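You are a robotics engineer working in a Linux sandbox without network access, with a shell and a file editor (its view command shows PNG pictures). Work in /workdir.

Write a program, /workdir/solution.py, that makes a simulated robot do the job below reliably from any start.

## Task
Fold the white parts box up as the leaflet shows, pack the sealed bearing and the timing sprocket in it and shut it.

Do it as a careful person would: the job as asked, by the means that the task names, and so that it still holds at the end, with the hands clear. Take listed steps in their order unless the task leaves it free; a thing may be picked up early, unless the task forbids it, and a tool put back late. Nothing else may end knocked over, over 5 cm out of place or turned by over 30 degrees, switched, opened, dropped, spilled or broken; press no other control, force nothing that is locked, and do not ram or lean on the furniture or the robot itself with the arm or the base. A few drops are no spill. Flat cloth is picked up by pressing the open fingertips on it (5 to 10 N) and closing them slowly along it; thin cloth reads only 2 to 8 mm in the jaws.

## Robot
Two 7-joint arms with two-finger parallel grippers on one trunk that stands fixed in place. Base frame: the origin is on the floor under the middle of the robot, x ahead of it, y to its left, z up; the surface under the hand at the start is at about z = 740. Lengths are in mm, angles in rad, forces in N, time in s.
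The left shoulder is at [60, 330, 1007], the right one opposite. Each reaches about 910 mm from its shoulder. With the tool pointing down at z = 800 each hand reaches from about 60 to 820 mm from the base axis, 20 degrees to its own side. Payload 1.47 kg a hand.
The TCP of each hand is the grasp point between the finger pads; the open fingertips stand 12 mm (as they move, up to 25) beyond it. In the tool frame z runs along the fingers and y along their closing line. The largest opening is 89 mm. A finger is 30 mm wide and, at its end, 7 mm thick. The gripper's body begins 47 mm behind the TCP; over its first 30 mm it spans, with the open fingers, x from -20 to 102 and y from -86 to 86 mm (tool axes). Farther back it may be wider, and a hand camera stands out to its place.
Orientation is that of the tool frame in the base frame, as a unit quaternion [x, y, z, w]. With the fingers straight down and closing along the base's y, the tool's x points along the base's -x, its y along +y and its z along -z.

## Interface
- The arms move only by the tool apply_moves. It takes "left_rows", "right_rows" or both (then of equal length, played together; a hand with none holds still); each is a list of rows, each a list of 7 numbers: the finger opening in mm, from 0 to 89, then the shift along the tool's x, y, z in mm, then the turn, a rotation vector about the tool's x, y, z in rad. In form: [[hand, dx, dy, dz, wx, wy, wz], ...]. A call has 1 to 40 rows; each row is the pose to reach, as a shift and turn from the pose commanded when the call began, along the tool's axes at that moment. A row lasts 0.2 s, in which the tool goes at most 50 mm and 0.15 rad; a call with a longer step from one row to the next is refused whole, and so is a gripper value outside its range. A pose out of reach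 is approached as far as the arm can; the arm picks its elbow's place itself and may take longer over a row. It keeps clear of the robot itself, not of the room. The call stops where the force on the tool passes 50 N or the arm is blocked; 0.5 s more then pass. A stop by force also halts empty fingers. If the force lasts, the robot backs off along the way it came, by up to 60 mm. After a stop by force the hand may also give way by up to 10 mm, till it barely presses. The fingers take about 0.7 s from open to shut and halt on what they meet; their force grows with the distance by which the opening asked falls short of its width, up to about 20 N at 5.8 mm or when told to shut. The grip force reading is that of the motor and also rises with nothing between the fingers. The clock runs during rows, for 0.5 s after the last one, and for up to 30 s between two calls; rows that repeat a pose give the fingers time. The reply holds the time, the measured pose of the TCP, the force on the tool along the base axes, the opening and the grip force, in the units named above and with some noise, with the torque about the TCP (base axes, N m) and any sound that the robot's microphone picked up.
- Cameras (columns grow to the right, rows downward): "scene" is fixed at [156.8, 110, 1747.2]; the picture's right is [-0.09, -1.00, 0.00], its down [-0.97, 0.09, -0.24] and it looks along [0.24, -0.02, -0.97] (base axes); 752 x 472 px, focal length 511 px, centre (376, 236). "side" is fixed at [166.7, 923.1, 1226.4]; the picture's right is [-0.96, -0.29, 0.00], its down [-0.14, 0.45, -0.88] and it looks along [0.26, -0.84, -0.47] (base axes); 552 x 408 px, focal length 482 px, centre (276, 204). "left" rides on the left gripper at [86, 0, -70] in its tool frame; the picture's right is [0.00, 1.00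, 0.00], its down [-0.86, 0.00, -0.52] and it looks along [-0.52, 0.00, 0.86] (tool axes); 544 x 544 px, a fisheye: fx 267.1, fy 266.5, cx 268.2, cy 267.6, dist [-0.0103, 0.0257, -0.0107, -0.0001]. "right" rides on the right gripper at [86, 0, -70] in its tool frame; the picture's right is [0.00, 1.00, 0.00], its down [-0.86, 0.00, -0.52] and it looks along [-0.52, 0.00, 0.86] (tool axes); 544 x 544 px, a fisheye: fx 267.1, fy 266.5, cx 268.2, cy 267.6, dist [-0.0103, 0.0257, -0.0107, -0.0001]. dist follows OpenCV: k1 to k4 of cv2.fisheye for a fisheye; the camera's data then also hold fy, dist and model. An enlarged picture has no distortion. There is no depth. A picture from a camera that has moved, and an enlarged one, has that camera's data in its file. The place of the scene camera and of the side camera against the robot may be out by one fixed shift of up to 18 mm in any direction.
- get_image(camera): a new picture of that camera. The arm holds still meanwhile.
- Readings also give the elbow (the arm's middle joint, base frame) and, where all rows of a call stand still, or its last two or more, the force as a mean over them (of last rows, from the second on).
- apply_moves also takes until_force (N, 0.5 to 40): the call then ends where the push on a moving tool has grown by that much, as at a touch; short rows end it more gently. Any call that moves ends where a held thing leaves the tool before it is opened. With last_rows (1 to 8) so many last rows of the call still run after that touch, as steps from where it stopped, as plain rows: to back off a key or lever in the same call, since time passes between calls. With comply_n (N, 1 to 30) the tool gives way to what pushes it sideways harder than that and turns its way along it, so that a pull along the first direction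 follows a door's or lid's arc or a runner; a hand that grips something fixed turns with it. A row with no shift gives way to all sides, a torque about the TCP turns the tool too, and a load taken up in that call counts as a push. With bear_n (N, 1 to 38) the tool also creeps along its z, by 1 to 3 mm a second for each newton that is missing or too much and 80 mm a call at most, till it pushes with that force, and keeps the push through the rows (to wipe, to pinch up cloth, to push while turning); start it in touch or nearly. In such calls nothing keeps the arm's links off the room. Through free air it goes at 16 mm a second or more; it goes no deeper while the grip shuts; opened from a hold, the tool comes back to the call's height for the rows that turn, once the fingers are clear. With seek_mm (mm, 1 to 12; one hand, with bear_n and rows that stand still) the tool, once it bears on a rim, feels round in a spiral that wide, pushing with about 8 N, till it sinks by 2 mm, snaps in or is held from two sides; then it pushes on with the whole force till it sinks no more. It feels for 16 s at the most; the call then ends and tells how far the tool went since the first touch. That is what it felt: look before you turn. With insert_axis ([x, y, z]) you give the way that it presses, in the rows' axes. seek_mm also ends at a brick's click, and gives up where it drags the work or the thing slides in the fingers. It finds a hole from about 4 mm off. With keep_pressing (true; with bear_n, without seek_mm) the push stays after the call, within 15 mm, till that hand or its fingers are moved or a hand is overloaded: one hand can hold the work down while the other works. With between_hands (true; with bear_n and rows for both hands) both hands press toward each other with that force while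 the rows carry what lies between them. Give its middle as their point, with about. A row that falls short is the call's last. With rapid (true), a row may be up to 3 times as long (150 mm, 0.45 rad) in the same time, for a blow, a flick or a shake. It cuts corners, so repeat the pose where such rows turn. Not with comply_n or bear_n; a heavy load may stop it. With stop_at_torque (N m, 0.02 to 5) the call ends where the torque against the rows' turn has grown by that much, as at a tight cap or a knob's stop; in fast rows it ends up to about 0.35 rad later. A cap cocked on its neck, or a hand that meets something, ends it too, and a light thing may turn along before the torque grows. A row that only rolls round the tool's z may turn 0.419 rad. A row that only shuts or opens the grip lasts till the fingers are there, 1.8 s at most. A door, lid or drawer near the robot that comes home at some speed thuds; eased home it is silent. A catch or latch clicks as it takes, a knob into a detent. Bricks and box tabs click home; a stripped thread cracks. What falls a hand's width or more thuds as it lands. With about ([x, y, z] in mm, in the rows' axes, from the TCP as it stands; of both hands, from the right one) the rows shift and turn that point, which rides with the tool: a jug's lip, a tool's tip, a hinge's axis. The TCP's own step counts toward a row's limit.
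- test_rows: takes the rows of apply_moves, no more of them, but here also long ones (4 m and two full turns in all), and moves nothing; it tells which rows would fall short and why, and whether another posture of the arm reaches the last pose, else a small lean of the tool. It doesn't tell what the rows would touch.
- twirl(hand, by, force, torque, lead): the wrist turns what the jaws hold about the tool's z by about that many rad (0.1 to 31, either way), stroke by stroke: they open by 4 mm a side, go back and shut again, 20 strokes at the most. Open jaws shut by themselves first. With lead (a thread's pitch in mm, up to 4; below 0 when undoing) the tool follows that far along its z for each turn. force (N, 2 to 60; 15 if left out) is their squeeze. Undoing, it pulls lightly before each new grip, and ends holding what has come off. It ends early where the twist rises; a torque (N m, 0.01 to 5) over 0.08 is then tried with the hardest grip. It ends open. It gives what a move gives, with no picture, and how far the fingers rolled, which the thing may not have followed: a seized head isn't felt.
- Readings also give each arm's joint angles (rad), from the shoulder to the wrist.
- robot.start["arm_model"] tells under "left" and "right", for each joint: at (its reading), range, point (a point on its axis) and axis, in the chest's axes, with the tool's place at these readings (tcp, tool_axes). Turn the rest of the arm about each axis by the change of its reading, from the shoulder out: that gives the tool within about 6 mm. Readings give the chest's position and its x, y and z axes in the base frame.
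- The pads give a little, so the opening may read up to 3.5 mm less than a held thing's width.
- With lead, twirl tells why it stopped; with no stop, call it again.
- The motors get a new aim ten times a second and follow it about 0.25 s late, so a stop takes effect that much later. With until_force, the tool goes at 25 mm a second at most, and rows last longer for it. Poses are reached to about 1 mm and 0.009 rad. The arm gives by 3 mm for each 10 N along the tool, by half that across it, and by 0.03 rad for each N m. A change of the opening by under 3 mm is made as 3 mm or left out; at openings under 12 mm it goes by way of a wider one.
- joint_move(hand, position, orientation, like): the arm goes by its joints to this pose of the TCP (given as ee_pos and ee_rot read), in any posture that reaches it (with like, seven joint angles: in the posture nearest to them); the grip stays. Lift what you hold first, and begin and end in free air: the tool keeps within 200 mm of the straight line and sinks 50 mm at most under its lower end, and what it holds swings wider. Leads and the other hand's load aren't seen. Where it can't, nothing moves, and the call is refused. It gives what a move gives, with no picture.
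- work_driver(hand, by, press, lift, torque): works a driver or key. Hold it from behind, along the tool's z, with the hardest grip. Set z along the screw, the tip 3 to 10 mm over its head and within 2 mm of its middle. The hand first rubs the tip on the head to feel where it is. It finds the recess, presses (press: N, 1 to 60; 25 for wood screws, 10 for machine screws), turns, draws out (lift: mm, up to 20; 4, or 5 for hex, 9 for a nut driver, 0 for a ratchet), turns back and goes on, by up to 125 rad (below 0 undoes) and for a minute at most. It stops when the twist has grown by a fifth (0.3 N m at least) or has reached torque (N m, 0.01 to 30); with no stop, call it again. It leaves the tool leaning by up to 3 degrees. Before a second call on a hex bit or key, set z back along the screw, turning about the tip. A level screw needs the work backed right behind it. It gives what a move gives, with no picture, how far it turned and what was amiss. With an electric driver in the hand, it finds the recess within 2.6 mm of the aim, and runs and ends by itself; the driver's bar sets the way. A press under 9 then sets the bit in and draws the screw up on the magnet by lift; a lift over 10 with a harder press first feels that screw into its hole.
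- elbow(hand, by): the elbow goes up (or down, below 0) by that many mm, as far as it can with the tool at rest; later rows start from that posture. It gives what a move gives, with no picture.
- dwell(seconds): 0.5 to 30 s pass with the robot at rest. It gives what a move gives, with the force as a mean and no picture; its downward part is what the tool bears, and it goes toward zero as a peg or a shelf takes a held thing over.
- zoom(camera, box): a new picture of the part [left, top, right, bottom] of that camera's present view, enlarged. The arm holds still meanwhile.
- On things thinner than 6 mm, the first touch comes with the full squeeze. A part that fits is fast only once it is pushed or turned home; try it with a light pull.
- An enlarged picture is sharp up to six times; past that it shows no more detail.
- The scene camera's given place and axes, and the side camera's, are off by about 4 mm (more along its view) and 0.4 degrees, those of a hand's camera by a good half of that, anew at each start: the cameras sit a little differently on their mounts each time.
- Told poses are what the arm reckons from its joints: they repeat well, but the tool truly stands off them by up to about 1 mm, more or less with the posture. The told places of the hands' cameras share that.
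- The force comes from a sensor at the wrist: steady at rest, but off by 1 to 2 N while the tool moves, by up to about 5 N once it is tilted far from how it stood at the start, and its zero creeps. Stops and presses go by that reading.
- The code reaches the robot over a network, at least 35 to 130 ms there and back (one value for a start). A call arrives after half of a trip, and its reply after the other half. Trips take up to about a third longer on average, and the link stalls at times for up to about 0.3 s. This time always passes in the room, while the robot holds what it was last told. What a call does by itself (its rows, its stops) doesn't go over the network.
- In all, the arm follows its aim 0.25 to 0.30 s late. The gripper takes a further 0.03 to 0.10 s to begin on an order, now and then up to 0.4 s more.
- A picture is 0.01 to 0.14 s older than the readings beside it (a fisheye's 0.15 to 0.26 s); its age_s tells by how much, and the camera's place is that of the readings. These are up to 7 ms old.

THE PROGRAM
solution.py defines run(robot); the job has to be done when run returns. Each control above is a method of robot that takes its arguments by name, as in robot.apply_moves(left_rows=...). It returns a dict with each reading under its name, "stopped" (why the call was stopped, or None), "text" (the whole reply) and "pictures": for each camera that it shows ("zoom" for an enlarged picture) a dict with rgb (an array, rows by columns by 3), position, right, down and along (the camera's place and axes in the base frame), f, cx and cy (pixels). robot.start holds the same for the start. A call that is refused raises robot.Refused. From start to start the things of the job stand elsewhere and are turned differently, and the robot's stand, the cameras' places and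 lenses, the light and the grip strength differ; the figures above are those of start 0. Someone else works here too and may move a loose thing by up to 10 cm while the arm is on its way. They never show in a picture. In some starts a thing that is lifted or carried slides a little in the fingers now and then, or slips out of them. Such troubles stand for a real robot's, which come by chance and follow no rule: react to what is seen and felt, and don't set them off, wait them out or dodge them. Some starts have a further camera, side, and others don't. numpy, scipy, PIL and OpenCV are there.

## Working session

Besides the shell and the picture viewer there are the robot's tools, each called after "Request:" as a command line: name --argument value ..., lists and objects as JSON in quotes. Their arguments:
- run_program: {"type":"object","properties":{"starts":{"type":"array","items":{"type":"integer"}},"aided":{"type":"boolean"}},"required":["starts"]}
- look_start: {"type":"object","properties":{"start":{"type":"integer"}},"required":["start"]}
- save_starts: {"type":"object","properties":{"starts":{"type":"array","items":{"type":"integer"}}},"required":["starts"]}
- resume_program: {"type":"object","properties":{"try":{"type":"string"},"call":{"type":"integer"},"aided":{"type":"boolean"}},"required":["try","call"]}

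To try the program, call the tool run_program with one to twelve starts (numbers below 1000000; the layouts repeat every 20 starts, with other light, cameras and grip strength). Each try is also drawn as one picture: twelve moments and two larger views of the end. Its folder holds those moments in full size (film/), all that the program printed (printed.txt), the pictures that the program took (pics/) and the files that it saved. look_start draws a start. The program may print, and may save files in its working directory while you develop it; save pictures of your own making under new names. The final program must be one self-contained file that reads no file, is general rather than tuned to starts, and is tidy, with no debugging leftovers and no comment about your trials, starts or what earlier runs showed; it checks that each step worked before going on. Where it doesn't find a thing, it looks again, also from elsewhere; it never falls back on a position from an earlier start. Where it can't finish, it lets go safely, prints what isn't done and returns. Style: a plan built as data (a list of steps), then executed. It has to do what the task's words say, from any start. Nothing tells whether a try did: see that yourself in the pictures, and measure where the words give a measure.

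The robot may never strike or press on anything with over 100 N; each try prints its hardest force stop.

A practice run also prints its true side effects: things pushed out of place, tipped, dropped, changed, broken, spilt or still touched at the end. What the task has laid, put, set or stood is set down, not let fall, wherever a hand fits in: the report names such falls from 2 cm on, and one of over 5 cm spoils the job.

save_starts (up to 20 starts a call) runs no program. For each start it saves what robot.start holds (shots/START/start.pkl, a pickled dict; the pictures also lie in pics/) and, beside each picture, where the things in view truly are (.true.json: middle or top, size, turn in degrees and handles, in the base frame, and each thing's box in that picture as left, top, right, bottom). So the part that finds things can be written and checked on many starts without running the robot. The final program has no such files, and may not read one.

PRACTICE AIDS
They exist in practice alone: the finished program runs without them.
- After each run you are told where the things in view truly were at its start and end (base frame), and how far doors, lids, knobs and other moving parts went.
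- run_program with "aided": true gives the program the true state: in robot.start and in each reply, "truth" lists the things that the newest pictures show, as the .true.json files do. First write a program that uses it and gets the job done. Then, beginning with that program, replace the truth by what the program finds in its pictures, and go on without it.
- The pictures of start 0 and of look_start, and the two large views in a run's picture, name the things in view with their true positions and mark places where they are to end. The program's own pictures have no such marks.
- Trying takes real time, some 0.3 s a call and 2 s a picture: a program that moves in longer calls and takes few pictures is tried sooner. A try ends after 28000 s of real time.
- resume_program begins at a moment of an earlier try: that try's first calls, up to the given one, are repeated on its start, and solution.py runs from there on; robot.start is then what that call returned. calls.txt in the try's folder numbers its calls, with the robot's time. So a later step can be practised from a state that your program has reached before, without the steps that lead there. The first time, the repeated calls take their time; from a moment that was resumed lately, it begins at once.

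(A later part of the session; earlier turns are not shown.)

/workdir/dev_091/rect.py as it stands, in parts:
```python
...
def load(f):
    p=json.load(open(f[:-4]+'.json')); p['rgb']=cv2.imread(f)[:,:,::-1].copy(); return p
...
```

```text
truly, parts that move: white parts box left side turns from 90 (shut) to 0 (open) degrees: 0 at the start, 0 to 144.6 on the way, 89.6 at the end; white parts box left back ear turns from 90 (shut) to 0 (open) degrees: 0 at the start, -23.5 to 171.8 on the way, 89.4 at the end; white parts box right front ear turns from 90 (shut) to 0 (open) degrees: -0 at the start, -21.4 to 171.7 on the way, 89.6 at the end; white parts box inner wall turns from 90 (shut) to 0 (open) degrees: 0 at the start, 0 to 108.3 on the way, 89.3 at the end; white parts box back wall turns from 90 (shut) to 0 (open) degrees: -0 at the start, -0.1 to 90.1 on the way, 87.6 at the end; white parts box wall top turns from 90 (shut) to 0 (open) degrees: -0 at the start, -0 to 98.2 on the way, 89.9 at the end; white parts box left front ear turns from 90 (shut) to 0 (open) degrees: -0 at the start, -23.5 to 168.9 on the way, 89.6 at the end; white parts box left lid wing turns from 90 (shut) to 0 (open) degrees: 0 at the start, 0 to 169.2 on the way, 95.8 at the end
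The box is folded, packed and shut.

start 158: the program ran to its end; ended at 1123 s after 635 calls; force stops 0; side effects: none; picture: runs/103_start158/film.png
truly, at the start (base frame, mm): white parts box middle [508.0, 129.0, 741.0], turned -11.0 degrees; sealed bearing middle [589.0, -173.0, 749.0], turned -23.0 degrees; white parts box inside top [508.0, 130.0, 743.0], turned -11.0 degrees; timing sprocket middle [460.0, -121.0, 750.0], turned 37.0 degrees; white parts box back wall middle [531.0, 244.0, 741.0], turned to -0.0 degrees (shut 90.0, open 0.0); white parts box right back ear middle [641.0, 221.0, 741.0], turned to 0.0 degrees (shut 90.0, open 0.0); white parts box lid middle [553.0, 353.0, 741.0], turned to 0.0 degrees (shut 90.0, open 0.0); white parts box right lid wing middle [654.0, 336.0, 741.0], turned to 0.0 degrees (shut 90.0, open 0.0); white parts box inner wall middle [473.0, -42.0, 741.0], turned to 0.0 degrees (shut 90.0, open 0.0); white parts box right side middle [618.0, 106.0, 741.0], turned to 0.0 degrees (shut 90.0, open 0.0); white parts box left back ear middle [421.0, 265.0, 741.0], turned to 0.0 degrees (shut 90.0, open 0.0); white parts box wall top middle [479.0, -15.0, 741.0], turned to -0.0 degrees (shut 90.0, open 0.0); leaflet middle [802.0, 141.0, 873.0], turned -94.0 degrees; white parts box left lid wing middle [454.0, 377.0, 741.0], turned to 0.0 degrees (shut 90.0, open 0.0); white parts box front wall middle [484.0, 14.0, 741.0], turned to -0.0 degrees (shut 90.0, open 0.0); white parts box left side middle [398.0, 151.0, 741.0], turned to 0.0 degrees (shut 90.0, open 0.0)
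truly, at the end (base frame, mm): white parts box middle [481.0, -93.0, 741.0], turned 0.0 degrees; sealed bearing middle [446.0, -95.0, 752.0], turned 0.0 degrees; white parts box inside top [481.0, -91.0, 743.0], turned 0.0 degrees; timing sprocket middle [513.0, -94.0, 753.0], turned 92.0 degrees; white parts box wall top middle [481.0, -181.0, 793.0], turned to 90.2 degrees (shut 90.0, open 0.0); white parts box left front ear middle [423.0, -182.0, 767.0], turned to 89.6 degrees (shut 90.0, open 0.0); white parts box front wall middle [481.0, -185.0, 767.0], turned to 89.4 degrees (shut 90.0, open 0.0); white parts box lid flap middle [481.0, -173.0, 769.0], turned to 86.6 degrees (shut 90.0, open 0.0); white parts box inner wall middle [481.0, -178.0, 767.0], turned to 89.0 degrees (shut 90.0, open 0.0); white parts box lid middle [480.0, -86.0, 791.0], turned to 93.2 degrees (shut 90.0, open 0.0); white parts box left lid wing middle [401.0, -89.0, 771.0], turned to 95.9 degrees (shut 90.0, open 0.0); white parts box left side middle [394.0, -93.0, 767.0], turned to 89.4 degrees (shut 90.0, open 0.0); white parts box right front ear middle [538.0, -181.0, 767.0], turned to 89.6 degrees (shut 90.0, open 0.0); white parts box right lid wing middle [560.0, -89.0, 771.0], turned to 97.6 degrees (shut 90.0, open 0.0); white parts box right side middle [567.0, -93.0, 767.0], turned to 89.4 degrees (shut 90.0, open 0.0); white parts box left back ear middle [422.0, -5.0, 767.0], turned to 89.4 degrees (shut 90.0, open 0.0)
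truly, parts that move: white parts box back wall turns from 90 (shut) to 0 (open) degrees: -0 at the start, -0.1 to 90.1 on the way, 87.6 at the end; white parts box right back ear turns from 90 (shut) to 0 (open) degrees: 0 at the start, -19.8 to 171.9 on the way, 89.4 at the end; white parts box lid turns from 90 (shut) to 0 (open) degrees: 0 at the start, -1.7 to 93.2 on the way, 93.2 at the end; white parts box right lid wing turns from 90 (shut) to 0 (open) degrees: 0 at the start, 0 to 172 on the way, 97.6 at the end; white parts box inner wall turns from 90 (shut) to 0 (open) degrees: 0 at the start, 0 to 108.1 on the way, 89 at the end; white parts box right side turns from 90 (shut) to 0 (open) degrees: 0 at the start, 0 to 143.3 on the way, 89.4 at the end; white parts box left back ear turns from 90 (shut) to 0 (open) degrees: 0 at the start, -22.5 to 169.4 on the way, 89.4 at the end; white parts box wall top turns from 90 (shut) to 0 (open) degrees: -0 at the start, -0 to 97.9 on the way, 90.2 at the end
The box is folded, packed and shut.

start 159: the program ran to its end; ended at 1156 s after 670 calls; force stops 0; side effects: none; picture: runs/103_start159/film.png
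truly, at the start (base frame, mm): white parts box middle [501.0, 184.0, 741.0], turned 40.0 degrees; sealed bearing middle [444.0, -61.0, 749.0], turned 78.0 degrees; white parts box inside top [500.0, 185.0, 743.0], turned 40.0 degrees; timing sprocket middle [652.0, -184.0, 750.0], turned -47.0 degrees; white parts box left front ear middle [490.0, 22.0, 741.0], turned to -0.0 degrees (shut 90.0, open 0.0); white parts box back wall middle [427.0, 274.0, 741.0], turned to -0.0 degrees (shut 90.0, open 0.0); white parts box left back ear middle [341.0, 202.0, 741.0], turned to 0.0 degrees (shut 90.0, open 0.0); white parts box left side middle [415.0, 112.0, 741.0], turned to 0.0 degrees (shut 90.0, open 0.0); white parts box inner wall middle [613.0, 49.0, 741.0], turned to -0.0 degrees (shut 90.0, open 0.0); white parts box lid middle [355.0, 360.0, 741.0], turned to -0.0 degrees (shut 90.0, open 0.0); white parts box wall top middle [595.0, 71.0, 741.0], turned to -0.0 degrees (shut 90.0, open 0.0); white parts box left lid wing middle [275.0, 298.0, 741.0], turned to 0.0 degrees (shut 90.0, open 0.0); white parts box right back ear middle [513.0, 345.0, 741.0], turned to 0.0 degrees (shut 90.0, open 0.0); white parts box front wall middle [576.0, 93.0, 741.0], turned to -0.0 degrees (shut 90.0, open 0.0); white parts box right side middle [588.0, 255.0, 741.0], turned to -0.0 degrees (shut 90.0, open 0.0); white parts box right lid wing middle [432.0, 428.0, 741.0], turned to 0.0 degrees (shut 90.0, open 0.0)
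truly, at the end (base frame, mm): white parts box middle [480.0, -93.0, 741.0], turned 2.0 degrees; sealed bearing middle [444.0, -94.0, 752.0], turned 99.0 degrees; white parts box inside top [480.0, -91.0, 743.0], turned 2.0 degrees; timing sprocket middle [514.0, -93.0, 753.0], turned -39.0 degrees; white parts box wall top middle [483.0, -181.0, 792.0], turned to 90.6 degrees (shut 90.0, open 0.0); white parts box left front ear middle [426.0, -183.0, 767.0], turned to 89.6 degrees (shut 90.0, open 0.0); white parts box lid flap middle [483.0, -173.0, 770.0], turned to 86.8 degrees (shut 90.0, open 0.0); white parts box front wall middle [483.0, -184.0, 767.0], turned to 89.4 degrees (shut 90.0, open 0.0); white parts box inner wall middle [483.0, -177.0, 767.0], turned to 88.6 degrees (shut 90.0, open 0.0); white parts box left lid wing middle [400.0, -91.0, 772.0], turned to 96.0 degrees (shut 90.0, open 0.0); white parts box lid middle [480.0, -86.0, 792.0], turned to 92.9 degrees (shut 90.0, open 0.0); white parts box left side middle [394.0, -95.0, 767.0], turned to 89.6 degrees (shut 90.0, open 0.0); white parts box right front ear middle [540.0, -179.0, 767.0], turned to 89.6 degrees (shut 90.0, open 0.0); white parts box right lid wing middle [560.0, -86.0, 772.0], turned to 97.4 degrees (shut 90.0, open 0.0); white parts box left back ear middle [420.0, -6.0, 767.0], turned to 89.4 degrees (shut 90.0, open 0.0); white parts box right side middle [567.0, -90.0, 767.0], turned to 89.4 degrees (shut 90.0, open 0.0)
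truly, parts that move: white parts box left front ear turns from 90 (shut) to 0 (open) degrees: -0 at the start, -25.3 to 169.6 on the way, 89.6 at the end; white parts box back wall turns from 90 (shut) to 0 (open) degrees: -0 at the start, -0.1 to 89.5 on the way, 87.6 at the end; white parts box left back ear turns from 90 (shut) to 0 (open) degrees: 0 at the start, -25.3 to 172 on the way, 89.4 at the end; white parts box left side turns from 90 (shut) to 0 (open) degrees: 0 at the start, 0 to 145.3 on the way, 89.6 at the end; white parts box inner wall turns from 90 (shut) to 0 (open) degrees: -0 at the start, -0 to 108 on the way, 88.6 at the end; white parts box lid turns from 90 (shut) to 0 (open) degrees: -0 at the start, -1.8 to 92.9 on the way, 92.9 at the end; white parts box wall top turns from 90 (shut) to 0 (open) degrees: -0 at the start, -0.1 to 97.2 on the way, 90.6 at the end; white parts box left lid wing turns from 90 (shut) to 0 (open) degrees: 0 at the start, 0 to 169.7 on the way, 96 at the end
The box is folded, packed and shut.
```

```bash
cd /workdir/runs; head -5 103_start153/calls.txt; ls 103_start153/pics | grep png | tr '\n' ' ' | cut -c1-2500; echo; python3 - <<'E'
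import glob,json,os,numpy as np
# close looks of the right camera at a part: low camera, not paired with a left picture
for d in sorted(glob.glob('10[23]_start*')):
    fs=sorted(glob.glob(d+'/pics/*.json'))
    out=[]
    for f in fs:
        if f.endswith('.true.json'): continue
        j=json.load(open(f)); n=os.path.basename(f)
        if 'right' in n:
            p=j.get('position'); a=j.get('along')
            if p and abs(p[2]-(740+62+24+70))<6: out.append(f"{n[:3]}({p[0]:.0f},{p[1]:.0f})")
    print(d,len(fs),*out)
E
```

```text
1 1.2 s joint_move
2 3.3 s joint_move
3 4.9 s apply_moves
4 6.1 s apply_moves
5 6.2 s get_image
000_left.png 000_right.png 000_scene.png 000_side.png 006_left.png 007_right.png 012_left.png 013_right.png 021_right.png 025_left.png 044_left.png 045_right.png 052_right.png 053_left.png 068_left.png 069_right.png 076_left.png 077_right.png 082_left.png 083_right.png 090_left.png 091_right.png 107_right.png 108_left.png 145_left.png 146_right.png 153_right.png 154_left.png 190_left.png 191_right.png 198_right.png 199_left.png 212_left.png 213_right.png 220_right.png 221_left.png 234_left.png 235_right.png 244_left.png 245_right.png 258_left.png 259_right.png 266_left.png 267_right.png 280_left.png 281_right.png 286_right.png 287_left.png 321_left.png 322_right.png 327_right.png 328_left.png 373_left.png 374_right.png 379_right.png 380_left.png 393_left.png 394_right.png 399_right.png 400_left.png 436_left.png 437_right.png 443_left.png 444_right.png 480_left.png 481_right.png 487_left.png 488_right.png 521_left.png 522_right.png 527_left.png 528_right.png 558_left.png 559_right.png 565_right.png 566_left.png 581_left.png 582_right.png 588_right.png 591_left.png 608_left.png 609_right.png 615_right.png 618_left.png 636_left.png 637_right.png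 641_left.png 643_left.png 666_left.png 667_right.png 

102_start140 98 021(419,-147) 055(246,-72) 656(497,-231) 682(222,-194)
102_start141 107 021(241,-22) 048(241,-21) 073(246,-222) 105(388,-147) 698(265,-232) 724(447,-228)
102_start142 94 021(662,-188) 447(560,12) 594(609,-292) 620(511,-312) 641(508,-203)
102_start143 90 021(503,-206) 604(232,-209) 631(525,-228)
102_start144 90 021(392,-230) 493(406,14) 597(351,-246) 624(520,-200)
102_start145 98 021(387,-222) 054(516,-124) 498(501,15) 645(350,-246) 672(595,-164)
102_start146 98 021(462,-141) 055(550,-73) 647(560,-216) 674(482,-245)
102_start147 86 417(501,14) 463(407,14) 569(316,-210) 596(381,-274)
102_start148 94 021(404,-116) 446(531,13) 489(434,13) 508(434,13) 614(393,-226) 640(652,-110)
102_start149 90 021(327,-220) 593(357,-227) 620(517,-241)
103_start150 98 021(431,-244) 631(413,-293) 658(628,-259)
103_start151 102 020(390,-95) 051(485,-136) 663(394,-224) 689(588,-208)
103_start152 98 021(424,-213) 053(586,-191) 628(614,-197) 654(409,-229)
103_start153 90 021(495,-212) 588(559,-231) 615(748,-141)
103_start154 94 021(242,-227) 451(404,16) 499(310,15) 522(310,15) 630(251,-275) 657(452,-270)
103_start155 98 021(447,-110) 053(530,-114) 640(554,-198) 667(471,-269)
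103_start156 98 021(364,-140) 054(489,-237) 473(532,14) 621(392,-227) 648(524,-230) 671(543,-172)
103_start157 96 021(370,-103) 053(559,-77) 055(512,-133) 057(496,-144) 476(532,13) 519(437,14) 621(382,-234) 647(614,-184)
103_start158 94 021(544,-171) 053(415,-124) 616(587,-199) 643(382,-234)
103_start159 98 021(395,-62) 633(384,-226) 653(344,-323) 679(604,-183)
```

View /workdir/runs/103_start153/film.png

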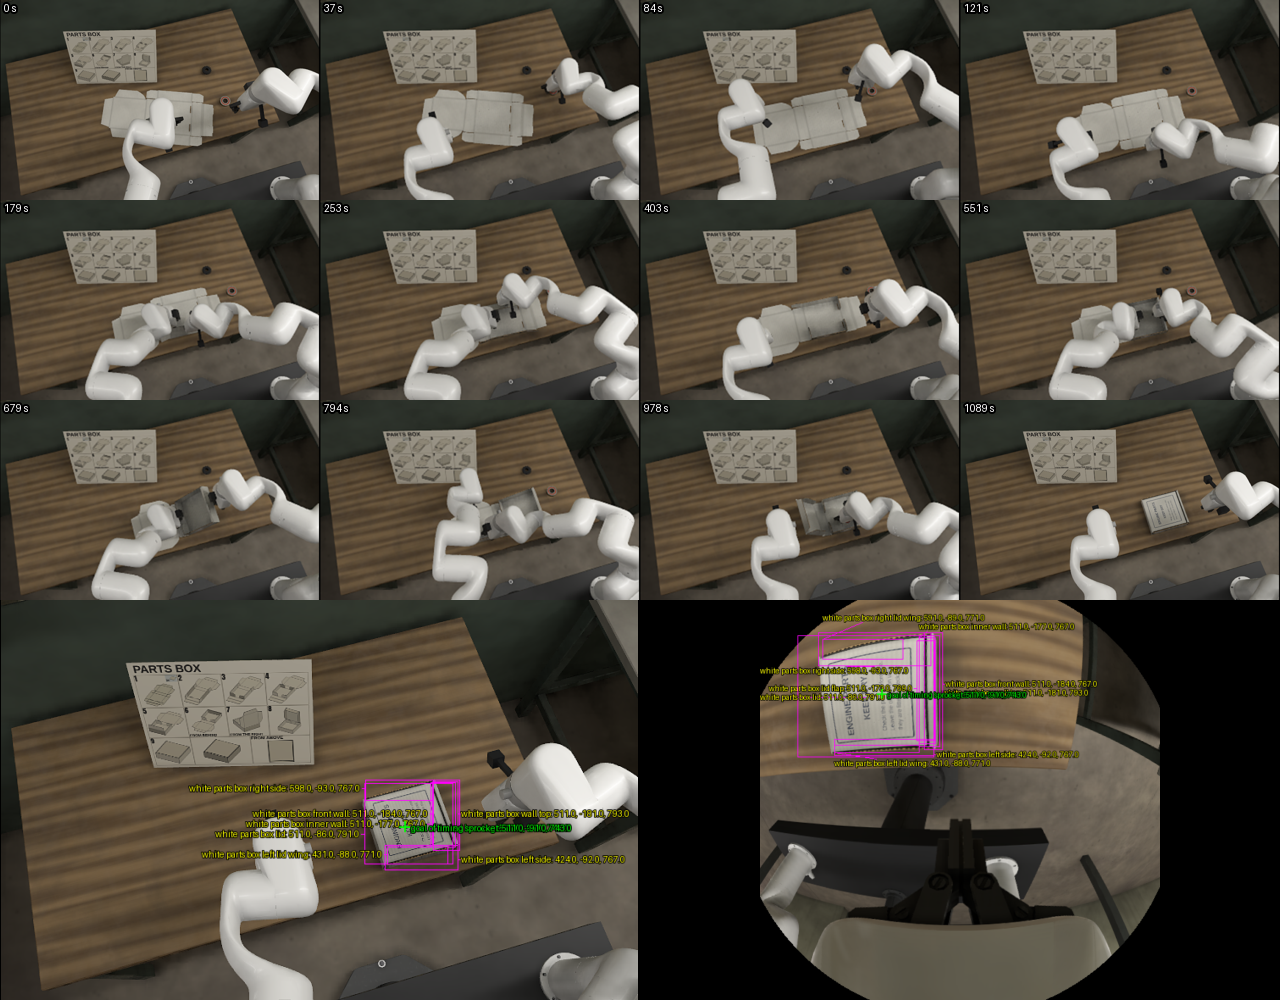

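```bash
cd /workdir/runs; p(){ echo "== $1"; awk -v a=$2 -v b=$3 '$1>=a && $1<=b {printf "%s:%s%s ", $1,$2,($4=="get_image"?"I":"")}' $1/calls.txt; echo; ls $1/pics | grep png | awk -F_ -v a=$2 -v b=$3 '$1+0>=a && $1+0<=b+90' | tr '\n' ' '; echo; }; p 102_start141 15 105; p 102_start142 530 600; p 103_start156 600 650; p 103_start159 585 640; p 103_start153 550 608; p 103_start157 40 75; ls 102_start141
```

```text
== 102_start141
15:27.2 16:28.6 17:28.8I 18:30.3 19:32.4 20:32.5I 21:34.7 22:35.9 23:38.7 24:39.6 25:41.9 26:43.5 27:44.4 28:45.3 29:47.1 30:49.4 31:50.9 32:51.0I 33:51.1I 34:53.5 35:56.0 36:57.3 37:59.1 38:60.6 39:60.7I 40:61.6 41:62.7 42:64.8 43:67.0 44:68.5 45:68.6I 46:68.8I 47:70.2 48:72.5 49:73.9 50:74.1I 51:74.2I 52:76.6 53:78.8 54:80.1 55:81.8 56:82.8 57:84.5 58:86.0 59:86.1I 60:87.6 61:89.7 62:89.8I 63:91.9 64:93.2 65:94.7 66:96.0 67:97.2 68:98.5 69:99.8 70:101.0 71:102.3 72:104.0 73:104.8 74:106.1 75:107.8 76:110.0 77:111.5 78:111.6I 79:111.8I 80:114.3 81:116.5 82:117.8 83:119.5 84:121.0 85:121.1I 86:122.4 87:124.5 88:124.6I 89:126.7 90:128.0 91:130.2 92:131.5 93:132.8 94:134.1 95:135.3 96:136.6 97:137.8 98:139.5 99:140.4 100:141.6 101:143.6 102:145.9 103:147.3 104:149.0 105:150.0 
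021_right.png 025_left.png 040_left.png 041_right.png 048_right.png 056_left.png 057_right.png 062_left.png 063_right.png 073_right.png 077_left.png 096_left.png 097_right.png 105_right.png 108_left.png 129_left.png 130_right.png 136_right.png 137_left.png 155_left.png 156_right.png 161_right.png 162_left.png 176_left.png 177_right.png 182_left.png 183_right.png 187_left.png 188_right.png 194_left.png 195_right.png 
== 102_start142
530:994.1I 531:994.2I 532:998.5 533:1000.8 534:1002.0 535:1005.1 536:1007.4 537:1007.5I 538:1008.8 539:1010.9 540:1011.0I 541:1013.1 542:1014.4 543:1018.9 544:1020.2 545:1021.5 546:1022.7 547:1024.0 548:1025.3 549:1026.6 550:1028.2 551:1029.1 552:1030.4 553:1032.3 554:1034.6 555:1036.0 556:1036.2I 557:1036.3I 558:1038.0 559:1040.3 560:1041.5 561:1043.8 562:1045.2 563:1045.4I 564:1046.8 565:1048.9 566:1049.0I 567:1051.0 568:1053.2 569:1054.1 570:1055.7 571:1056.7 572:1057.7 573:1059.6 574:1061.9 575:1063.1 576:1063.2I 577:1063.4I 578:1064.9 579:1067.1 580:1068.4 581:1071.2 582:1072.7 583:1072.8I 584:1074.2 585:1076.2 586:1076.3I 587:1078.4 588:1079.7 589:1084.1 590:1085.3 591:1086.6 592:1087.9 593:1089.2 594:1090.4 595:1091.7 596:1093.3 597:1094.2 598:1095.5 599:1097.4 600:1099.8 
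532_left.png 533_right.png 564_left.png 565_right.png 570_right.png 571_left.png 587_left.png 588_right.png 594_right.png 597_left.png 613_left.png 614_right.png 620_right.png 624_left.png 634_left.png 635_right.png 641_right.png 644_left.png 660_left.png 661_right.png 666_left.png 668_left.png 690_left.png 
== 103_start156
600:1082.0 601:1082.8 602:1084.6 603:1086.8 604:1088.3 605:1088.4I 606:1088.5I 607:1090.0 608:1092.4 609:1093.6 610:1096.7 611:1098.2 612:1098.3I 613:1099.8 614:1101.8 615:1101.9I 616:1104.1 617:1105.3 618:1109.6 619:1110.9 620:1112.1 621:1113.4 622:1114.6 623:1115.9 624:1117.1 625:1118.8 626:1119.6 627:1120.9 628:1123.5 629:1125.8 630:1127.2 631:1129.3 632:1130.3 633:1130.4I 634:1130.5I 635:1131.9 636:1133.2 637:1136.6 638:1136.7I 639:1138.4 640:1138.5I 641:1141.7 642:1143.9 643:1149.3 644:1153.0 645:1155.4 646:1157.9 647:1159.5 648:1161.4 649:1163.6 650:1166.8 
600_left.png 614_left.png 615_right.png 621_right.png 624_left.png 641_left.png 642_right.png 648_right.png 651_left.png 663_left.png 664_right.png 671_right.png 674_left.png 692_left.png 693_right.png 697_left.png 699_left.png 722_left.png 723_right.png 
== 103_start159
585:1026.1 586:1027.5 587:1029.7 588:1029.7I 589:1029.8I 590:1031.2 591:1033.3 592:1034.5 593:1036.1 594:1037.5 595:1037.5I 596:1038.7 597:1040.7 598:1040.7I 599:1042.7 600:1043.9 601:1048.2 602:1049.4 603:1050.6 604:1051.7 605:1052.9 606:1054.1 607:1055.2 608:1056.8 609:1057.5 610:1058.7 611:1060.3 612:1062.5 613:1063.8 614:1063.9I 615:1063.9I 616:1065.3 617:1067.4 618:1068.6 619:1071.8 620:1073.9 621:1073.9I 622:1075.1 623:1077.1 624:1077.1I 625:1079.1 626:1080.4 627:1083.8 628:1085.0 629:1086.1 630:1087.3 631:1088.5 632:1089.6 633:1090.8 634:1092.8 635:1093.5 636:1094.7 637:1096.6 638:1098.8 639:1100.2 640:1100.2I 
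603_left.png 604_right.png 610_right.png 611_left.png 626_left.png 627_right.png 633_right.png 636_left.png 646_left.png 647_right.png 653_right.png 656_left.png 672_left.png 673_right.png 679_right.png 682_left.png 699_left.png 700_right.png 704_left.png 706_left.png 729_left.png 730_right.png 
== 103_start153
550:993.0 551:993.0I 552:993.1I 553:994.6 554:996.8 555:998.0 556:1001.6 557:1003.0 558:1003.0I 559:1004.3 560:1006.3 561:1006.4I 562:1008.4 563:1009.6 564:1014.4 565:1015.6 566:1016.8 567:1018.0 568:1019.2 569:1020.5 570:1021.8 571:1023.8 572:1024.6 573:1025.8 574:1027.8 575:1029.0 576:1030.7 577:1031.7 578:1031.8I 579:1031.9I 580:1033.3 581:1034.6 582:1037.2 583:1037.2I 584:1038.9 585:1038.9I 586:1042.0 587:1044.2 588:1049.4 589:1052.8 590:1055.2 591:1057.7 592:1059.3 593:1061.1 594:1063.3 595:1066.5 596:1067.7 597:1068.9 598:1070.1 599:1071.5 600:1080.1 601:1081.9 602:1083.6 603:1084.4 604:1085.5 605:1087.7 606:1088.9 607:1089.0I 608:1089.0I 
558_left.png 559_right.png 565_right.png 566_left.png 581_left.png 582_right.png 588_right.png 591_left.png 608_left.png 609_right.png 615_right.png 618_left.png 636_left.png 637_right.png 641_left.png 643_left.png 666_left.png 667_right.png 
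== 103_start157
40:54.1 41:57.1 42:58.6 43:58.6I 44:60.9 45:60.9I 46:62.1 47:62.2I 48:63.4 49:65.4 50:65.5I 51:67.5 52:68.7 53:70.9 54:72.1 55:73.3 56:74.5 57:75.7 58:76.9 59:78.1 60:79.7 61:80.5 62:81.7 63:84.0 64:86.2 65:87.6 66:87.7I 67:87.8I 68:89.4 69:90.8 70:93.0 71:95.2 72:95.2I 73:95.3I 74:97.2 75:98.8 
044_left.png 045_right.png 053_right.png 055_right.png 057_right.png 061_left.png 080_left.png 081_right.png 088_right.png 089_left.png 106_left.png 107_right.png 112_left.png 113_right.png 118_left.png 119_right.png 125_left.png 126_right.png 140_right.png 141_left.png 
calls.txt
film
film.png
pics
printed.txt
solution.py
```

```bash
cd /workdir; cat > solution.py <<'E'
def run(robot):
    s = robot.start
    print("stopped:", s.get("stopped"), "| width", s.get("right_width"), "| pos", s.get("right_ee_pos"))
    print([l[:200] for l in s.get("text", "").splitlines() if not l.startswith(("left_", "right_", "chest", "clock"))])
E
```

```text
(no output)
```

Request:
resume_program --try "102_start141" --call 23

```text
start 141: the program ran to its end; ended at 39 s after 0 calls; force stops 0; side effects: none; picture: runs/104_start141/film.png
truly, at the start (base frame, mm): white parts box middle [394.0, 214.0, 741.0], turned 22.0 degrees; sealed bearing middle [283.0, -21.0, 749.0], turned 126.0 degrees; white parts box inside top [393.0, 216.0, 743.0], turned 22.0 degrees; timing sprocket middle [432.0, -149.0, 750.0], turned -154.0 degrees; white parts box back wall middle [350.0, 323.0, 741.0], turned to -0.0 degrees (shut 90.0, open 0.0); white parts box right side middle [498.0, 256.0, 741.0], turned to 0.0 degrees (shut 90.0, open 0.0); white parts box right back ear middle [453.0, 365.0, 741.0], turned to 0.0 degrees (shut 90.0, open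 0.0); white parts box left side middle [290.0, 172.0, 741.0], turned to 0.0 degrees (shut 90.0, open 0.0); white parts box left back ear middle [246.0, 280.0, 741.0], turned to 0.0 degrees (shut 90.0, open 0.0); white parts box front wall middle [438.0, 106.0, 741.0], turned to -0.0 degrees (shut 90.0, open 0.0); white parts box lid middle [307.0, 427.0, 741.0], turned to 0.0 degrees (shut 90.0, open 0.0); white parts box wall top middle [449.0, 79.0, 741.0], turned to -0.0 degrees (shut 90.0, open 0.0); white parts box right front ear middle [542.0, 148.0, 741.0], turned to -0.0 degrees (shut 90.0, open 0.0); white parts box left front ear middle [334.0, 63.0, 741.0], turned to -0.0 degrees (shut 90.0, open 0.0); white parts box right lid wing middle [401.0, 468.0, 741.0], turned to 0.0 degrees (shut 90.0, open 0.0); white parts box left lid wing middle [212.0, 391.0, 741.0], turned to 0.0 degrees (shut 90.0, open 0.0)
truly, at the end (base frame, mm): white parts box middle [394.0, 214.0, 741.0], turned 22.0 degrees; sealed bearing middle [288.0, -222.0, 749.0], turned 125.0 degrees; white parts box inside top [393.0, 216.0, 743.0], turned 22.0 degrees; timing sprocket middle [432.0, -149.0, 750.0], turned -154.0 degrees; white parts box back wall middle [350.0, 323.0, 741.0], turned to -0.0 degrees (shut 90.0, open 0.0); white parts box left back ear middle [246.0, 280.0, 741.0], turned to 0.0 degrees (shut 90.0, open 0.0); white parts box lid middle [307.0, 427.0, 741.0], turned to 0.0 degrees (shut 90.0, open 0.0); white parts box right back ear middle [453.0, 365.0, 741.0], turned to 0.0 degrees (shut 90.0, open 0.0); white parts box left lid wing middle [212.0, 391.0, 741.0], turned to 0.0 degrees (shut 90.0, open 0.0); white parts box left side middle [290.0,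 172.0, 741.0], turned to 0.0 degrees (shut 90.0, open 0.0); white parts box right lid wing middle [401.0, 468.0, 741.0], turned to 0.0 degrees (shut 90.0, open 0.0); white parts box right side middle [498.0, 256.0, 741.0], turned to 0.0 degrees (shut 90.0, open 0.0); white parts box left front ear middle [334.0, 63.0, 741.0], turned to -0.0 degrees (shut 90.0, open 0.0); white parts box lid flap middle [267.0, 526.0, 741.0], turned to 0.0 degrees (shut 90.0, open 0.0); white parts box front wall middle [438.0, 106.0, 741.0], turned to -0.0 degrees (shut 90.0, open 0.0); white parts box inner wall middle [459.0, 52.0, 741.0], turned to -0.0 degrees (shut 90.0, open 0.0)
truly, parts that move: white parts box back wall turns from 90 (shut) to 0 (open) degrees: -0 at the start, -0 to -0 on the way, -0 at the end; white parts box right side turns from 90 (shut) to 0 (open) degrees: 0 at the start, 0 to 0 on the way, 0 at the end; white parts box right back ear turns from 90 (shut) to 0 (open) degrees: 0 at the start, 0 to 0 on the way, 0 at the end; white parts box left side turns from 90 (shut) to 0 (open) degrees: 0 at the start, 0 to 0 on the way, 0 at the end; white parts box left back ear turns from 90 (shut) to 0 (open) degrees: 0 at the start, 0 to 0 on the way, 0 at the end; white parts box front wall turns from 90 (shut) to 0 (open) degrees: -0 at the start, -0 to -0 on the way, -0 at the end; white parts box lid turns from 90 (shut) to 0 (open) degrees: 0 at the start, 0 to 0 on the way, 0 at the end; white parts box wall top turns from 90 (shut) to 0 (open) degrees: -0 at the start, -0 to -0 on the way, -0 at the end
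stopped: stopped in row 12 (right hand): the held thing left the tool; the commanded pose is now the measured one | width 39.6 | pos [291.4, -268.0, 792.3]
["right joints allow a turn about the tool's z of: [6.109, -0.873]", 'stopped in row 12 (right hand): the held thing left the tool; the commanded pose is now the measured one']
```

Request:
resume_program --try "102_start142" --call 568

```text
start 142: the program ran to its end; ended at 1053 s after 0 calls; force stops 0; side effects: none; picture: runs/105_start142/film.png
truly, at the start (base frame, mm): white parts box middle [522.0, -58.0, 741.0], turned 9.0 degrees; sealed bearing middle [656.0, -306.0, 749.0], turned 4.0 degrees; white parts box inside top [522.0, -56.0, 743.0], turned 9.0 degrees; timing sprocket middle [668.0, -232.0, 750.0], turned -91.0 degrees; white parts box left back ear middle [393.0, 40.0, 741.0], turned to 0.0 degrees (shut 90.0, open 0.0); white parts box left front ear middle [430.0, -192.0, 741.0], turned to -0.0 degrees (shut 90.0, open 0.0); white parts box left lid wing middle [384.0, 156.0, 741.0], turned to 0.0 degrees (shut 90.0, open 0.0); white parts box back wall middle [503.0, 58.0, 741.0], turned to -0.0 degrees (shut 90.0, open 0.0); white parts box left side middle [411.0, -76.0, 741.0], turned to 0.0 degrees (shut 90.0, open 0.0); white parts box inner wall middle [550.0, -230.0, 741.0], turned to 0.0 degrees (shut 90.0, open 0.0); white parts box wall top middle [545.0, -202.0, 741.0], turned to -0.0 degrees (shut 90.0, open 0.0); white parts box lid middle [485.0, 169.0, 741.0], turned to 0.0 degrees (shut 90.0, open 0.0); white parts box front wall middle [541.0, -173.0, 741.0], turned to -0.0 degrees (shut 90.0, open 0.0); white parts box right back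 ear middle [614.0, 76.0, 741.0], turned to 0.0 degrees (shut 90.0, open 0.0); white parts box right lid wing middle [585.0, 188.0, 741.0], turned to 0.0 degrees (shut 90.0, open 0.0); white parts box lid flap middle [468.0, 275.0, 741.0], turned to 0.0 degrees (shut 90.0, open 0.0)
truly, at the end (base frame, mm): white parts box middle [512.0, -92.0, 741.0], turned 0.0 degrees; sealed bearing middle [478.0, -93.0, 752.0], turned 22.0 degrees; white parts box inside top [512.0, -91.0, 743.0], turned 0.0 degrees; timing sprocket middle [515.0, -249.0, 750.0], turned -87.0 degrees; white parts box right front ear middle [570.0, -181.0, 767.0], turned to 89.6 degrees (shut 90.0, open 0.0); white parts box front wall middle [513.0, -184.0, 767.0], turned to 89.4 degrees (shut 90.0, open 0.0); white parts box wall top middle [513.0, -181.0, 792.0], turned to 90.6 degrees (shut 90.0, open 0.0); white parts box inner wall middle [513.0, -177.0, 767.0], turned to 88.6 degrees (shut 90.0, open 0.0); white parts box lid flap middle [511.0, 124.0, 930.0], turned to 59.2 degrees (shut 90.0, open 0.0); white parts box left front ear middle [455.0, -181.0, 767.0], turned to 89.6 degrees (shut 90.0, open 0.0); white parts box left lid wing middle [432.0, 74.0, 851.0], turned to 96.6 degrees (shut 90.0, open 0.0); white parts box lid middle [512.0, 90.0, 837.0], turned to 34.0 degrees (shut 90.0, open 0.0); white parts box right side middle [599.0, -92.0, 767.0], turned to 89.5 degrees (shut 90.0, open 0.0); white parts box left side middle [426.0, -93.0, 767.0], turned to 89.7 degrees (shut 90.0, open 0.0); white parts box right lid wing middle [591.0, 75.0, 850.0], turned to 98.6 degrees (shut 90.0, open 0.0); white parts box right back ear middle [570.0, -3.0, 767.0], turned to 87.6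 degrees (shut 90.0, open 0.0)
truly, parts that move: white parts box left back ear turns from 90 (shut) to 0 (open) degrees: 0 at the start, -25.9 to 171.7 on the way, 88.9 at the end; white parts box left front ear turns from 90 (shut) to 0 (open) degrees: -0 at the start, -26 to 169.5 on the way, 89.6 at the end; white parts box left lid wing turns from 90 (shut) to 0 (open) degrees: 0 at the start, 0 to 169.4 on the way, 96.6 at the end; white parts box back wall turns from 90 (shut) to 0 (open) degrees: -0 at the start, -0.3 to 89.2 on the way, 25 at the end; white parts box left side turns from 90 (shut) to 0 (open) degrees: 0 at the start, 0 to 145.5 on the way, 89.7 at the end; white parts box inner wall turns from 90 (shut) to 0 (open) degrees: 0 at the start, 0 to 108 on the way, 88.6 at the end; white parts box wall top turns from 90 (shut) to 0 (open) degrees: -0 at the start, -0 to 98.4 on the way, 90.6 at the end; white parts box lid turns from 90 (shut) to 0 (open) degrees: 0 at the start, -1.7 to 85.2 on the way, 34 at the end
stopped: None | width 75.6 | pos [557.1, -326.4, 766.5]
["right joints allow a turn about the tool's z of: [6.283, -0.873]"]
```

```bash
cd /workdir; cp final_e.py solution.py; cd runs; p(){ echo "== $1"; awk -v a=$2 -v b=$3 '$1>=a && $1<=b {printf "%s:%s%s ", $1,$2,($4=="get_image"?"I":"")}' $1/calls.txt; echo; }; p 103_start156 555 612; p 103_start159 560 600;  p 103_start153 520 562
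```

```text
== 103_start156
555:1017.0 556:1019.0 557:1019.1I 558:1019.3I 559:1022.8 560:1025.0 561:1026.3 562:1028.5 563:1030.0 564:1030.1I 565:1031.6 566:1033.7 567:1033.8I 568:1035.9 569:1037.1 570:1041.5 571:1042.7 572:1044.0 573:1045.2 574:1046.5 575:1047.8 576:1049.0 577:1050.7 578:1051.6 579:1052.8 580:1054.5 581:1056.8 582:1058.2 583:1058.3I 584:1058.5I 585:1060.1 586:1062.3 587:1063.6 588:1065.6 589:1067.1 590:1067.2I 591:1068.5 592:1070.5 593:1070.7I 594:1072.8 595:1074.0 596:1076.5 597:1077.4 598:1079.4 599:1081.1 600:1082.0 601:1082.8 602:1084.6 603:1086.8 604:1088.3 605:1088.4I 606:1088.5I 607:1090.0 608:1092.4 609:1093.6 610:1096.7 611:1098.2 612:1098.3I 
== 103_start159
560:987.4 561:991.2 562:994.3 563:996.3 564:997.3 565:998.0 566:999.2 567:1002.2 568:1004.9 569:1005.0I 570:1005.0I 571:1008.0 572:1010.2 573:1011.3 574:1013.5 575:1014.9 576:1014.9I 577:1016.1 578:1018.1 579:1018.1I 580:1019.9 581:1022.1 582:1022.8 583:1024.4 584:1025.2 585:1026.1 586:1027.5 587:1029.7 588:1029.7I 589:1029.8I 590:1031.2 591:1033.3 592:1034.5 593:1036.1 594:1037.5 595:1037.5I 596:1038.7 597:1040.7 598:1040.7I 599:1042.7 600:1043.9 
== 103_start153
520:949.0 521:949.8 522:951.1 523:953.3 524:955.3 525:955.4I 526:955.4I 527:958.6 528:960.9 529:962.0 530:964.2 531:965.6 532:965.7I 533:967.0 534:969.0 535:969.0I 536:971.1 537:972.3 538:976.7 539:977.9 540:979.1 541:980.3 542:981.5 543:982.7 544:983.9 545:985.5 546:986.4 547:987.6 548:989.4 549:991.5 550:993.0 551:993.0I 552:993.1I 553:994.6 554:996.8 555:998.0 556:1001.6 557:1003.0 558:1003.0I 559:1004.3 560:1006.3 561:1006.4I 562:1008.4 
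```

```bash
cd /workdir; cmp solution.py final_e.py && echo "final in place"; cat > solution.py <<'E'
def run(robot):
    s = robot.start
    print("stopped:", s.get("stopped"), "| width", s.get("right_width"), "| pos", s.get("right_ee_pos"))
    print([l[:200] for l in s.get("text", "").splitlines() if not l.startswith(("left_", "right_", "chest", "clock"))])
E
```

```text
final in place
```

Request:
resume_program --try "103_start156" --call 596

```text
start 156: the program ran to its end; ended at 1077 s after 0 calls; force stops 0; side effects: none; picture: runs/106_start156/film.png
truly, at the start (base frame, mm): white parts box middle [564.0, 100.0, 741.0], turned -2.0 degrees; sealed bearing middle [410.0, -139.0, 749.0], turned -41.0 degrees; white parts box inside top [564.0, 102.0, 743.0], turned -2.0 degrees; timing sprocket middle [536.0, -243.0, 750.0], turned -106.0 degrees; white parts box left side middle [452.0, 103.0, 741.0], turned to 0.0 degrees (shut 90.0, open 0.0); white parts box left back ear middle [456.0, 220.0, 741.0], turned to 0.0 degrees (shut 90.0, open 0.0); white parts box back wall middle [568.0, 217.0, 741.0], turned to -0.0 degrees (shut 90.0, open 0.0); white parts box left front ear middle [449.0, -14.0, 741.0], turned to -0.0 degrees (shut 90.0, open 0.0); white parts box left lid wing middle [469.0, 335.0, 741.0], turned to 0.0 degrees (shut 90.0, open 0.0); white parts box front wall middle [561.0, -17.0, 741.0], turned to -0.0 degrees (shut 90.0, open 0.0); white parts box lid middle [571.0, 329.0, 741.0], turned to 0.0 degrees (shut 90.0, open 0.0); white parts box wall top middle [560.0, -46.0, 741.0], turned to -0.0 degrees (shut 90.0, open 0.0); white parts box inner wall middle [559.0, -75.0, 741.0], turned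 to 0.0 degrees (shut 90.0, open 0.0); white parts box right side middle [676.0, 96.0, 741.0], turned to 0.0 degrees (shut 90.0, open 0.0); white parts box right back ear middle [680.0, 213.0, 741.0], turned to 0.0 degrees (shut 90.0, open 0.0); white parts box right front ear middle [673.0, -21.0, 741.0], turned to -0.0 degrees (shut 90.0, open 0.0)
truly, at the end (base frame, mm): white parts box middle [483.0, -90.0, 741.0], turned 1.0 degrees; sealed bearing middle [447.0, -93.0, 752.0], turned 30.0 degrees; white parts box inside top [483.0, -89.0, 743.0], turned 1.0 degrees; timing sprocket middle [539.0, -218.0, 750.0], turned -39.0 degrees; white parts box wall top middle [484.0, -179.0, 793.0], turned to 90.2 degrees (shut 90.0, open 0.0); white parts box right front ear middle [541.0, -178.0, 767.0], turned to 89.6 degrees (shut 90.0, open 0.0); white parts box front wall middle [484.0, -182.0, 767.0], turned to 89.4 degrees (shut 90.0, open 0.0); white parts box inner wall middle [484.0, -175.0, 767.0], turned to 89.0 degrees (shut 90.0, open 0.0); white parts box left front ear middle [426.0, -179.0, 767.0], turned to 89.6 degrees (shut 90.0, open 0.0); white parts box right side middle [570.0, -90.0, 767.0], turned to 89.2 degrees (shut 90.0, open 0.0); white parts box lid flap middle [481.0, 129.0, 929.0], turned to 58.7 degrees (shut 90.0, open 0.0); white parts box left side middle [396.0, -91.0, 767.0], turned to 89.6 degrees (shut 90.0, open 0.0); white parts box right back ear middle [540.0, -1.0, 767.0], turned to 88.8 degrees (shut 90.0, open 0.0); white parts box left lid wing middle [402.0, 77.0, 850.0], turned to 96.2 degrees (shut 90.0, open 0.0); white parts box lid middle [481.0, 93.0, 837.0], turned to 32.6 degrees (shut 90.0, open 0.0); white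 parts box left back ear middle [424.0, -2.0, 767.0], turned to 87.9 degrees (shut 90.0, open 0.0)
truly, parts that move: white parts box left side turns from 90 (shut) to 0 (open) degrees: 0 at the start, 0 to 145.7 on the way, 89.6 at the end; white parts box left back ear turns from 90 (shut) to 0 (open) degrees: 0 at the start, -26.5 to 170.3 on the way, 87.9 at the end; white parts box back wall turns from 90 (shut) to 0 (open) degrees: -0 at the start, -0.1 to 89.3 on the way, 25.5 at the end; white parts box left front ear turns from 90 (shut) to 0 (open) degrees: -0 at the start, -26.5 to 171.4 on the way, 89.6 at the end; white parts box left lid wing turns from 90 (shut) to 0 (open) degrees: 0 at the start, 0 to 168.6 on the way, 96.2 at the end; white parts box front wall turns from 90 (shut) to 0 (open) degrees: -0 at the start, -0 to 90.6 on the way, 89.4 at the end; white parts box lid turns from 90 (shut) to 0 (open) degrees: 0 at the start, -1.8 to 82.5 on the way, 32.6 at the end; white parts box wall top turns from 90 (shut) to 0 (open) degrees: -0 at the start, -0 to 98.1 on the way, 90.2 at the end
stopped: stopped in row 10 (right hand): the held thing left the tool; the commanded pose is now the measured one | width 40.5 | pos [533.7, -201.9, 832.4]
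["right joints allow a turn about the tool's z of: [6.283, -0.175]", 'stopped in row 10 (right hand): the held thing left the tool; the commanded pose is now the measured one']
```

Request:
resume_program --try "103_start159" --call 580

```text
start 159: the program ran to its end; ended at 1020 s after 0 calls; force stops 0; side effects: none; picture: runs/107_start159/film.png
truly, at the start (base frame, mm): white parts box middle [501.0, 184.0, 741.0], turned 40.0 degrees; sealed bearing middle [444.0, -61.0, 749.0], turned 78.0 degrees; white parts box inside top [500.0, 185.0, 743.0], turned 40.0 degrees; timing sprocket middle [652.0, -184.0, 750.0], turned -47.0 degrees; white parts box left front ear middle [490.0, 22.0, 741.0], turned to -0.0 degrees (shut 90.0, open 0.0); white parts box back wall middle [427.0, 274.0, 741.0], turned to -0.0 degrees (shut 90.0, open 0.0); white parts box left back ear middle [341.0, 202.0, 741.0], turned to 0.0 degrees (shut 90.0, open 0.0); white parts box left side middle [415.0, 112.0, 741.0], turned to 0.0 degrees (shut 90.0, open 0.0); white parts box inner wall middle [613.0, 49.0, 741.0], turned to -0.0 degrees (shut 90.0, open 0.0); white parts box lid middle [355.0, 360.0, 741.0], turned to -0.0 degrees (shut 90.0, open 0.0); white parts box wall top middle [595.0, 71.0, 741.0], turned to -0.0 degrees (shut 90.0, open 0.0); white parts box left lid wing middle [275.0, 298.0, 741.0], turned to 0.0 degrees (shut 90.0, open 0.0); white parts box right back ear middle [513.0, 345.0, 741.0], turned to 0.0 degrees (shut 90.0, open 0.0); white parts box front wall middle [576.0, 93.0, 741.0], turned to -0.0 degrees (shut 90.0, open 0.0); white parts box right side middle [588.0, 255.0, 741.0], turned to -0.0 degrees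 (shut 90.0, open 0.0); white parts box right lid wing middle [432.0, 428.0, 741.0], turned to 0.0 degrees (shut 90.0, open 0.0)
truly, at the end (base frame, mm): white parts box middle [481.0, -91.0, 741.0], turned 2.0 degrees; sealed bearing middle [389.0, -339.0, 749.0], turned 77.0 degrees; white parts box inside top [481.0, -89.0, 743.0], turned 2.0 degrees; timing sprocket middle [652.0, -184.0, 750.0], turned -47.0 degrees; white parts box left front ear middle [426.0, -181.0, 767.0], turned to 89.6 degrees (shut 90.0, open 0.0); white parts box front wall middle [484.0, -182.0, 767.0], turned to 89.4 degrees (shut 90.0, open 0.0); white parts box wall top middle [483.0, -179.0, 792.0], turned to 90.6 degrees (shut 90.0, open 0.0); white parts box inner wall middle [483.0, -175.0, 767.0], turned to 88.6 degrees (shut 90.0, open 0.0); white parts box lid flap middle [474.0, 129.0, 929.0], turned to 57.9 degrees (shut 90.0, open 0.0); white parts box right front ear middle [541.0, -177.0, 767.0], turned to 89.6 degrees (shut 90.0, open 0.0); white parts box left side middle [394.0, -93.0, 767.0], turned to 89.6 degrees (shut 90.0, open 0.0); white parts box left lid wing middle [396.0, 75.0, 850.0], turned to 96.4 degrees (shut 90.0, open 0.0); white parts box lid middle [475.0, 93.0, 837.0], turned to 32.3 degrees (shut 90.0, open 0.0); white parts box right side middle [568.0, -88.0, 767.0], turned to 89.2 degrees (shut 90.0, open 0.0); white parts box left back ear middle [420.0, -3.0, 767.0], turned to 88.6 degrees (shut 90.0, open 0.0); white parts box right lid wing middle [555.0, 80.0, 850.0], turned to 98.0 degrees (shut 90.0, open 0.0)
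truly, parts that move: white parts box left front ear turns from 90 (shut) to 0 (open) degrees: -0 at the start, -25.3 to 169.6 on the way, 89.6 at the end; white parts box back wall turns from 90 (shut) to 0 (open) degrees: -0 at the start, -0.1 to 89.5 on the way, 25.7 at the end; white parts box left back ear turns from 90 (shut) to 0 (open) degrees: 0 at the start, -25.3 to 172 on the way, 88.6 at the end; white parts box left side turns from 90 (shut) to 0 (open) degrees: 0 at the start, 0 to 145.3 on the way, 89.6 at the end; white parts box inner wall turns from 90 (shut) to 0 (open) degrees: -0 at the start, -0 to 108 on the way, 88.6 at the end; white parts box lid turns from 90 (shut) to 0 (open) degrees: -0 at the start, -1.8 to 84.5 on the way, 32.3 at the end; white parts box wall top turns from 90 (shut) to 0 (open) degrees: -0 at the start, -0.1 to 97.2 on the way, 90.6 at the end; white parts box left lid wing turns from 90 (shut) to 0 (open) degrees: 0 at the start, 0 to 169.7 on the way, 96.4 at the end
stopped: None | width 39.9 | pos [400.8, -269.0, 767.5]
["right joints allow a turn about the tool's z of: [4.887, -1.222]"]
```

Request:
resume_program --try "103_start153" --call 544

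```text
start 153: the program ran to its end; ended at 984 s after 0 calls; force stops 0; side effects: pk bearing is still touched; picture: runs/108_start153/film.png
truly, at the start (base frame, mm): white parts box middle [535.0, 61.0, 741.0], turned -21.0 degrees; sealed bearing middle [541.0, -216.0, 749.0], turned -160.0 degrees; white parts box inside top [536.0, 63.0, 743.0], turned -21.0 degrees; timing sprocket middle [730.0, -181.0, 750.0], turned -112.0 degrees; white parts box left side middle [430.0, 101.0, 741.0], turned to 0.0 degrees (shut 90.0, open 0.0); white parts box left back ear middle [471.0, 210.0, 741.0], turned to 0.0 degrees (shut 90.0, open 0.0); white parts box back wall middle [576.0, 171.0, 741.0], turned to -0.0 degrees (shut 90.0, open 0.0); white parts box left front ear middle [389.0, -9.0, 741.0], turned to -0.0 degrees (shut 90.0, open 0.0); white parts box left lid wing middle [522.0, 315.0, 741.0], turned to 0.0 degrees (shut 90.0, open 0.0); white parts box inner wall middle [473.0, -102.0, 741.0], turned to 0.0 degrees (shut 90.0, open 0.0); white parts box wall top middle [483.0, -76.0, 741.0], turned to -0.0 degrees (shut 90.0, open 0.0); white parts box front wall middle [494.0, -49.0, 741.0], turned to -0.0 degrees (shut 90.0, open 0.0); white parts box lid middle [616.0, 276.0, 741.0], turned to 0.0 degrees (shut 90.0, open 0.0); white parts box right side middle [640.0, 22.0, 741.0], turned to 0.0 degrees (shut 90.0, open 0.0); white parts box right back ear middle [681.0, 131.0, 741.0], turned to 0.0 degrees (shut 90.0, open 0.0); white parts box right front ear middle [598.0, -88.0, 741.0], turned to -0.0 degrees (shut 90.0, open 0.0)
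truly, at the end (base frame, mm): white parts box middle [511.0, -90.0, 741.0], turned 0.0 degrees; sealed bearing middle [475.0, -91.0, 752.0], turned -101.0 degrees; white parts box inside top [511.0, -89.0, 743.0], turned 0.0 degrees; timing sprocket middle [730.0, -181.0, 750.0], turned -112.0 degrees; white parts box left side middle [424.0, -90.0, 767.0], turned to 89.5 degrees (shut 90.0, open 0.0); white parts box left front ear middle [453.0, -179.0, 767.0], turned to 89.6 degrees (shut 90.0, open 0.0); white parts box inner wall middle [510.0, -175.0, 767.0], turned to 88.6 degrees (shut 90.0, open 0.0); white parts box left back ear middle [453.0, -1.0, 767.0], turned to 88.4 degrees (shut 90.0, open 0.0); white parts box wall top middle [510.0, -179.0, 792.0], turned to 90.6 degrees (shut 90.0, open 0.0); white parts box front wall middle [510.0, -182.0, 767.0], turned to 89.4 degrees (shut 90.0, open 0.0); white parts box right side middle [597.0, -91.0, 767.0], turned to 89.4 degrees (shut 90.0, open 0.0); white parts box back wall middle [511.0, 24.0, 753.0], turned to 26.8 degrees (shut 90.0, open 0.0); white parts box right front ear middle [568.0, -179.0, 767.0], turned to 89.6 degrees (shut 90.0, open 0.0); white parts box right back ear middle [569.0, -2.0, 767.0], turned to 88.0 degrees (shut 90.0, open 0.0); white parts box lid flap middle [512.0, 122.0, 933.0], turned to 58.6 degrees (shut 90.0, open 0.0); white parts box left lid wing middle [432.0, 75.0, 852.0], turned to 96.4 degrees (shut 90.0, open 0.0)
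truly, parts that move: white parts box left side turns from 90 (shut) to 0 (open) degrees: 0 at the start, 0 to 144.7 on the way, 89.5 at the end; white parts box left back ear turns from 90 (shut) to 0 (open) degrees: 0 at the start, -23.6 to 171.4 on the way, 88.4 at the end; white parts box back wall turns from 90 (shut) to 0 (open) degrees: -0 at the start, -0.1 to 89.5 on the way, 26.8 at the end; white parts box left front ear turns from 90 (shut) to 0 (open) degrees: -0 at the start, -23.6 to 170.4 on the way, 89.6 at the end; white parts box left lid wing turns from 90 (shut) to 0 (open) degrees: 0 at the start, 0 to 169.6 on the way, 96.4 at the end; white parts box inner wall turns from 90 (shut) to 0 (open) degrees: 0 at the start, 0 to 108.9 on the way, 88.6 at the end; white parts box wall top turns from 90 (shut) to 0 (open) degrees: -0 at the start, -0 to 97.9 on the way, 90.6 at the end; white parts box front wall turns from 90 (shut) to 0 (open) degrees: -0 at the start, -0 to 90.6 on the way, 89.4 at the end
stopped: None | width 51.7 | pos [475.9, -91.7, 769.7]
["right joints allow a turn about the tool's z of: [6.283, -1.222]"]
```

```bash
cd /workdir; cp final_e.py solution.py; cmp solution.py runs/103_start159/solution.py && cmp solution.py runs/102_start140/solution.py && echo "restored: identical to the tested file"; python3 -m py_compile solution.py && wc -l solution.py
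```

```text
restored: identical to the tested file
1472 solution.py
```

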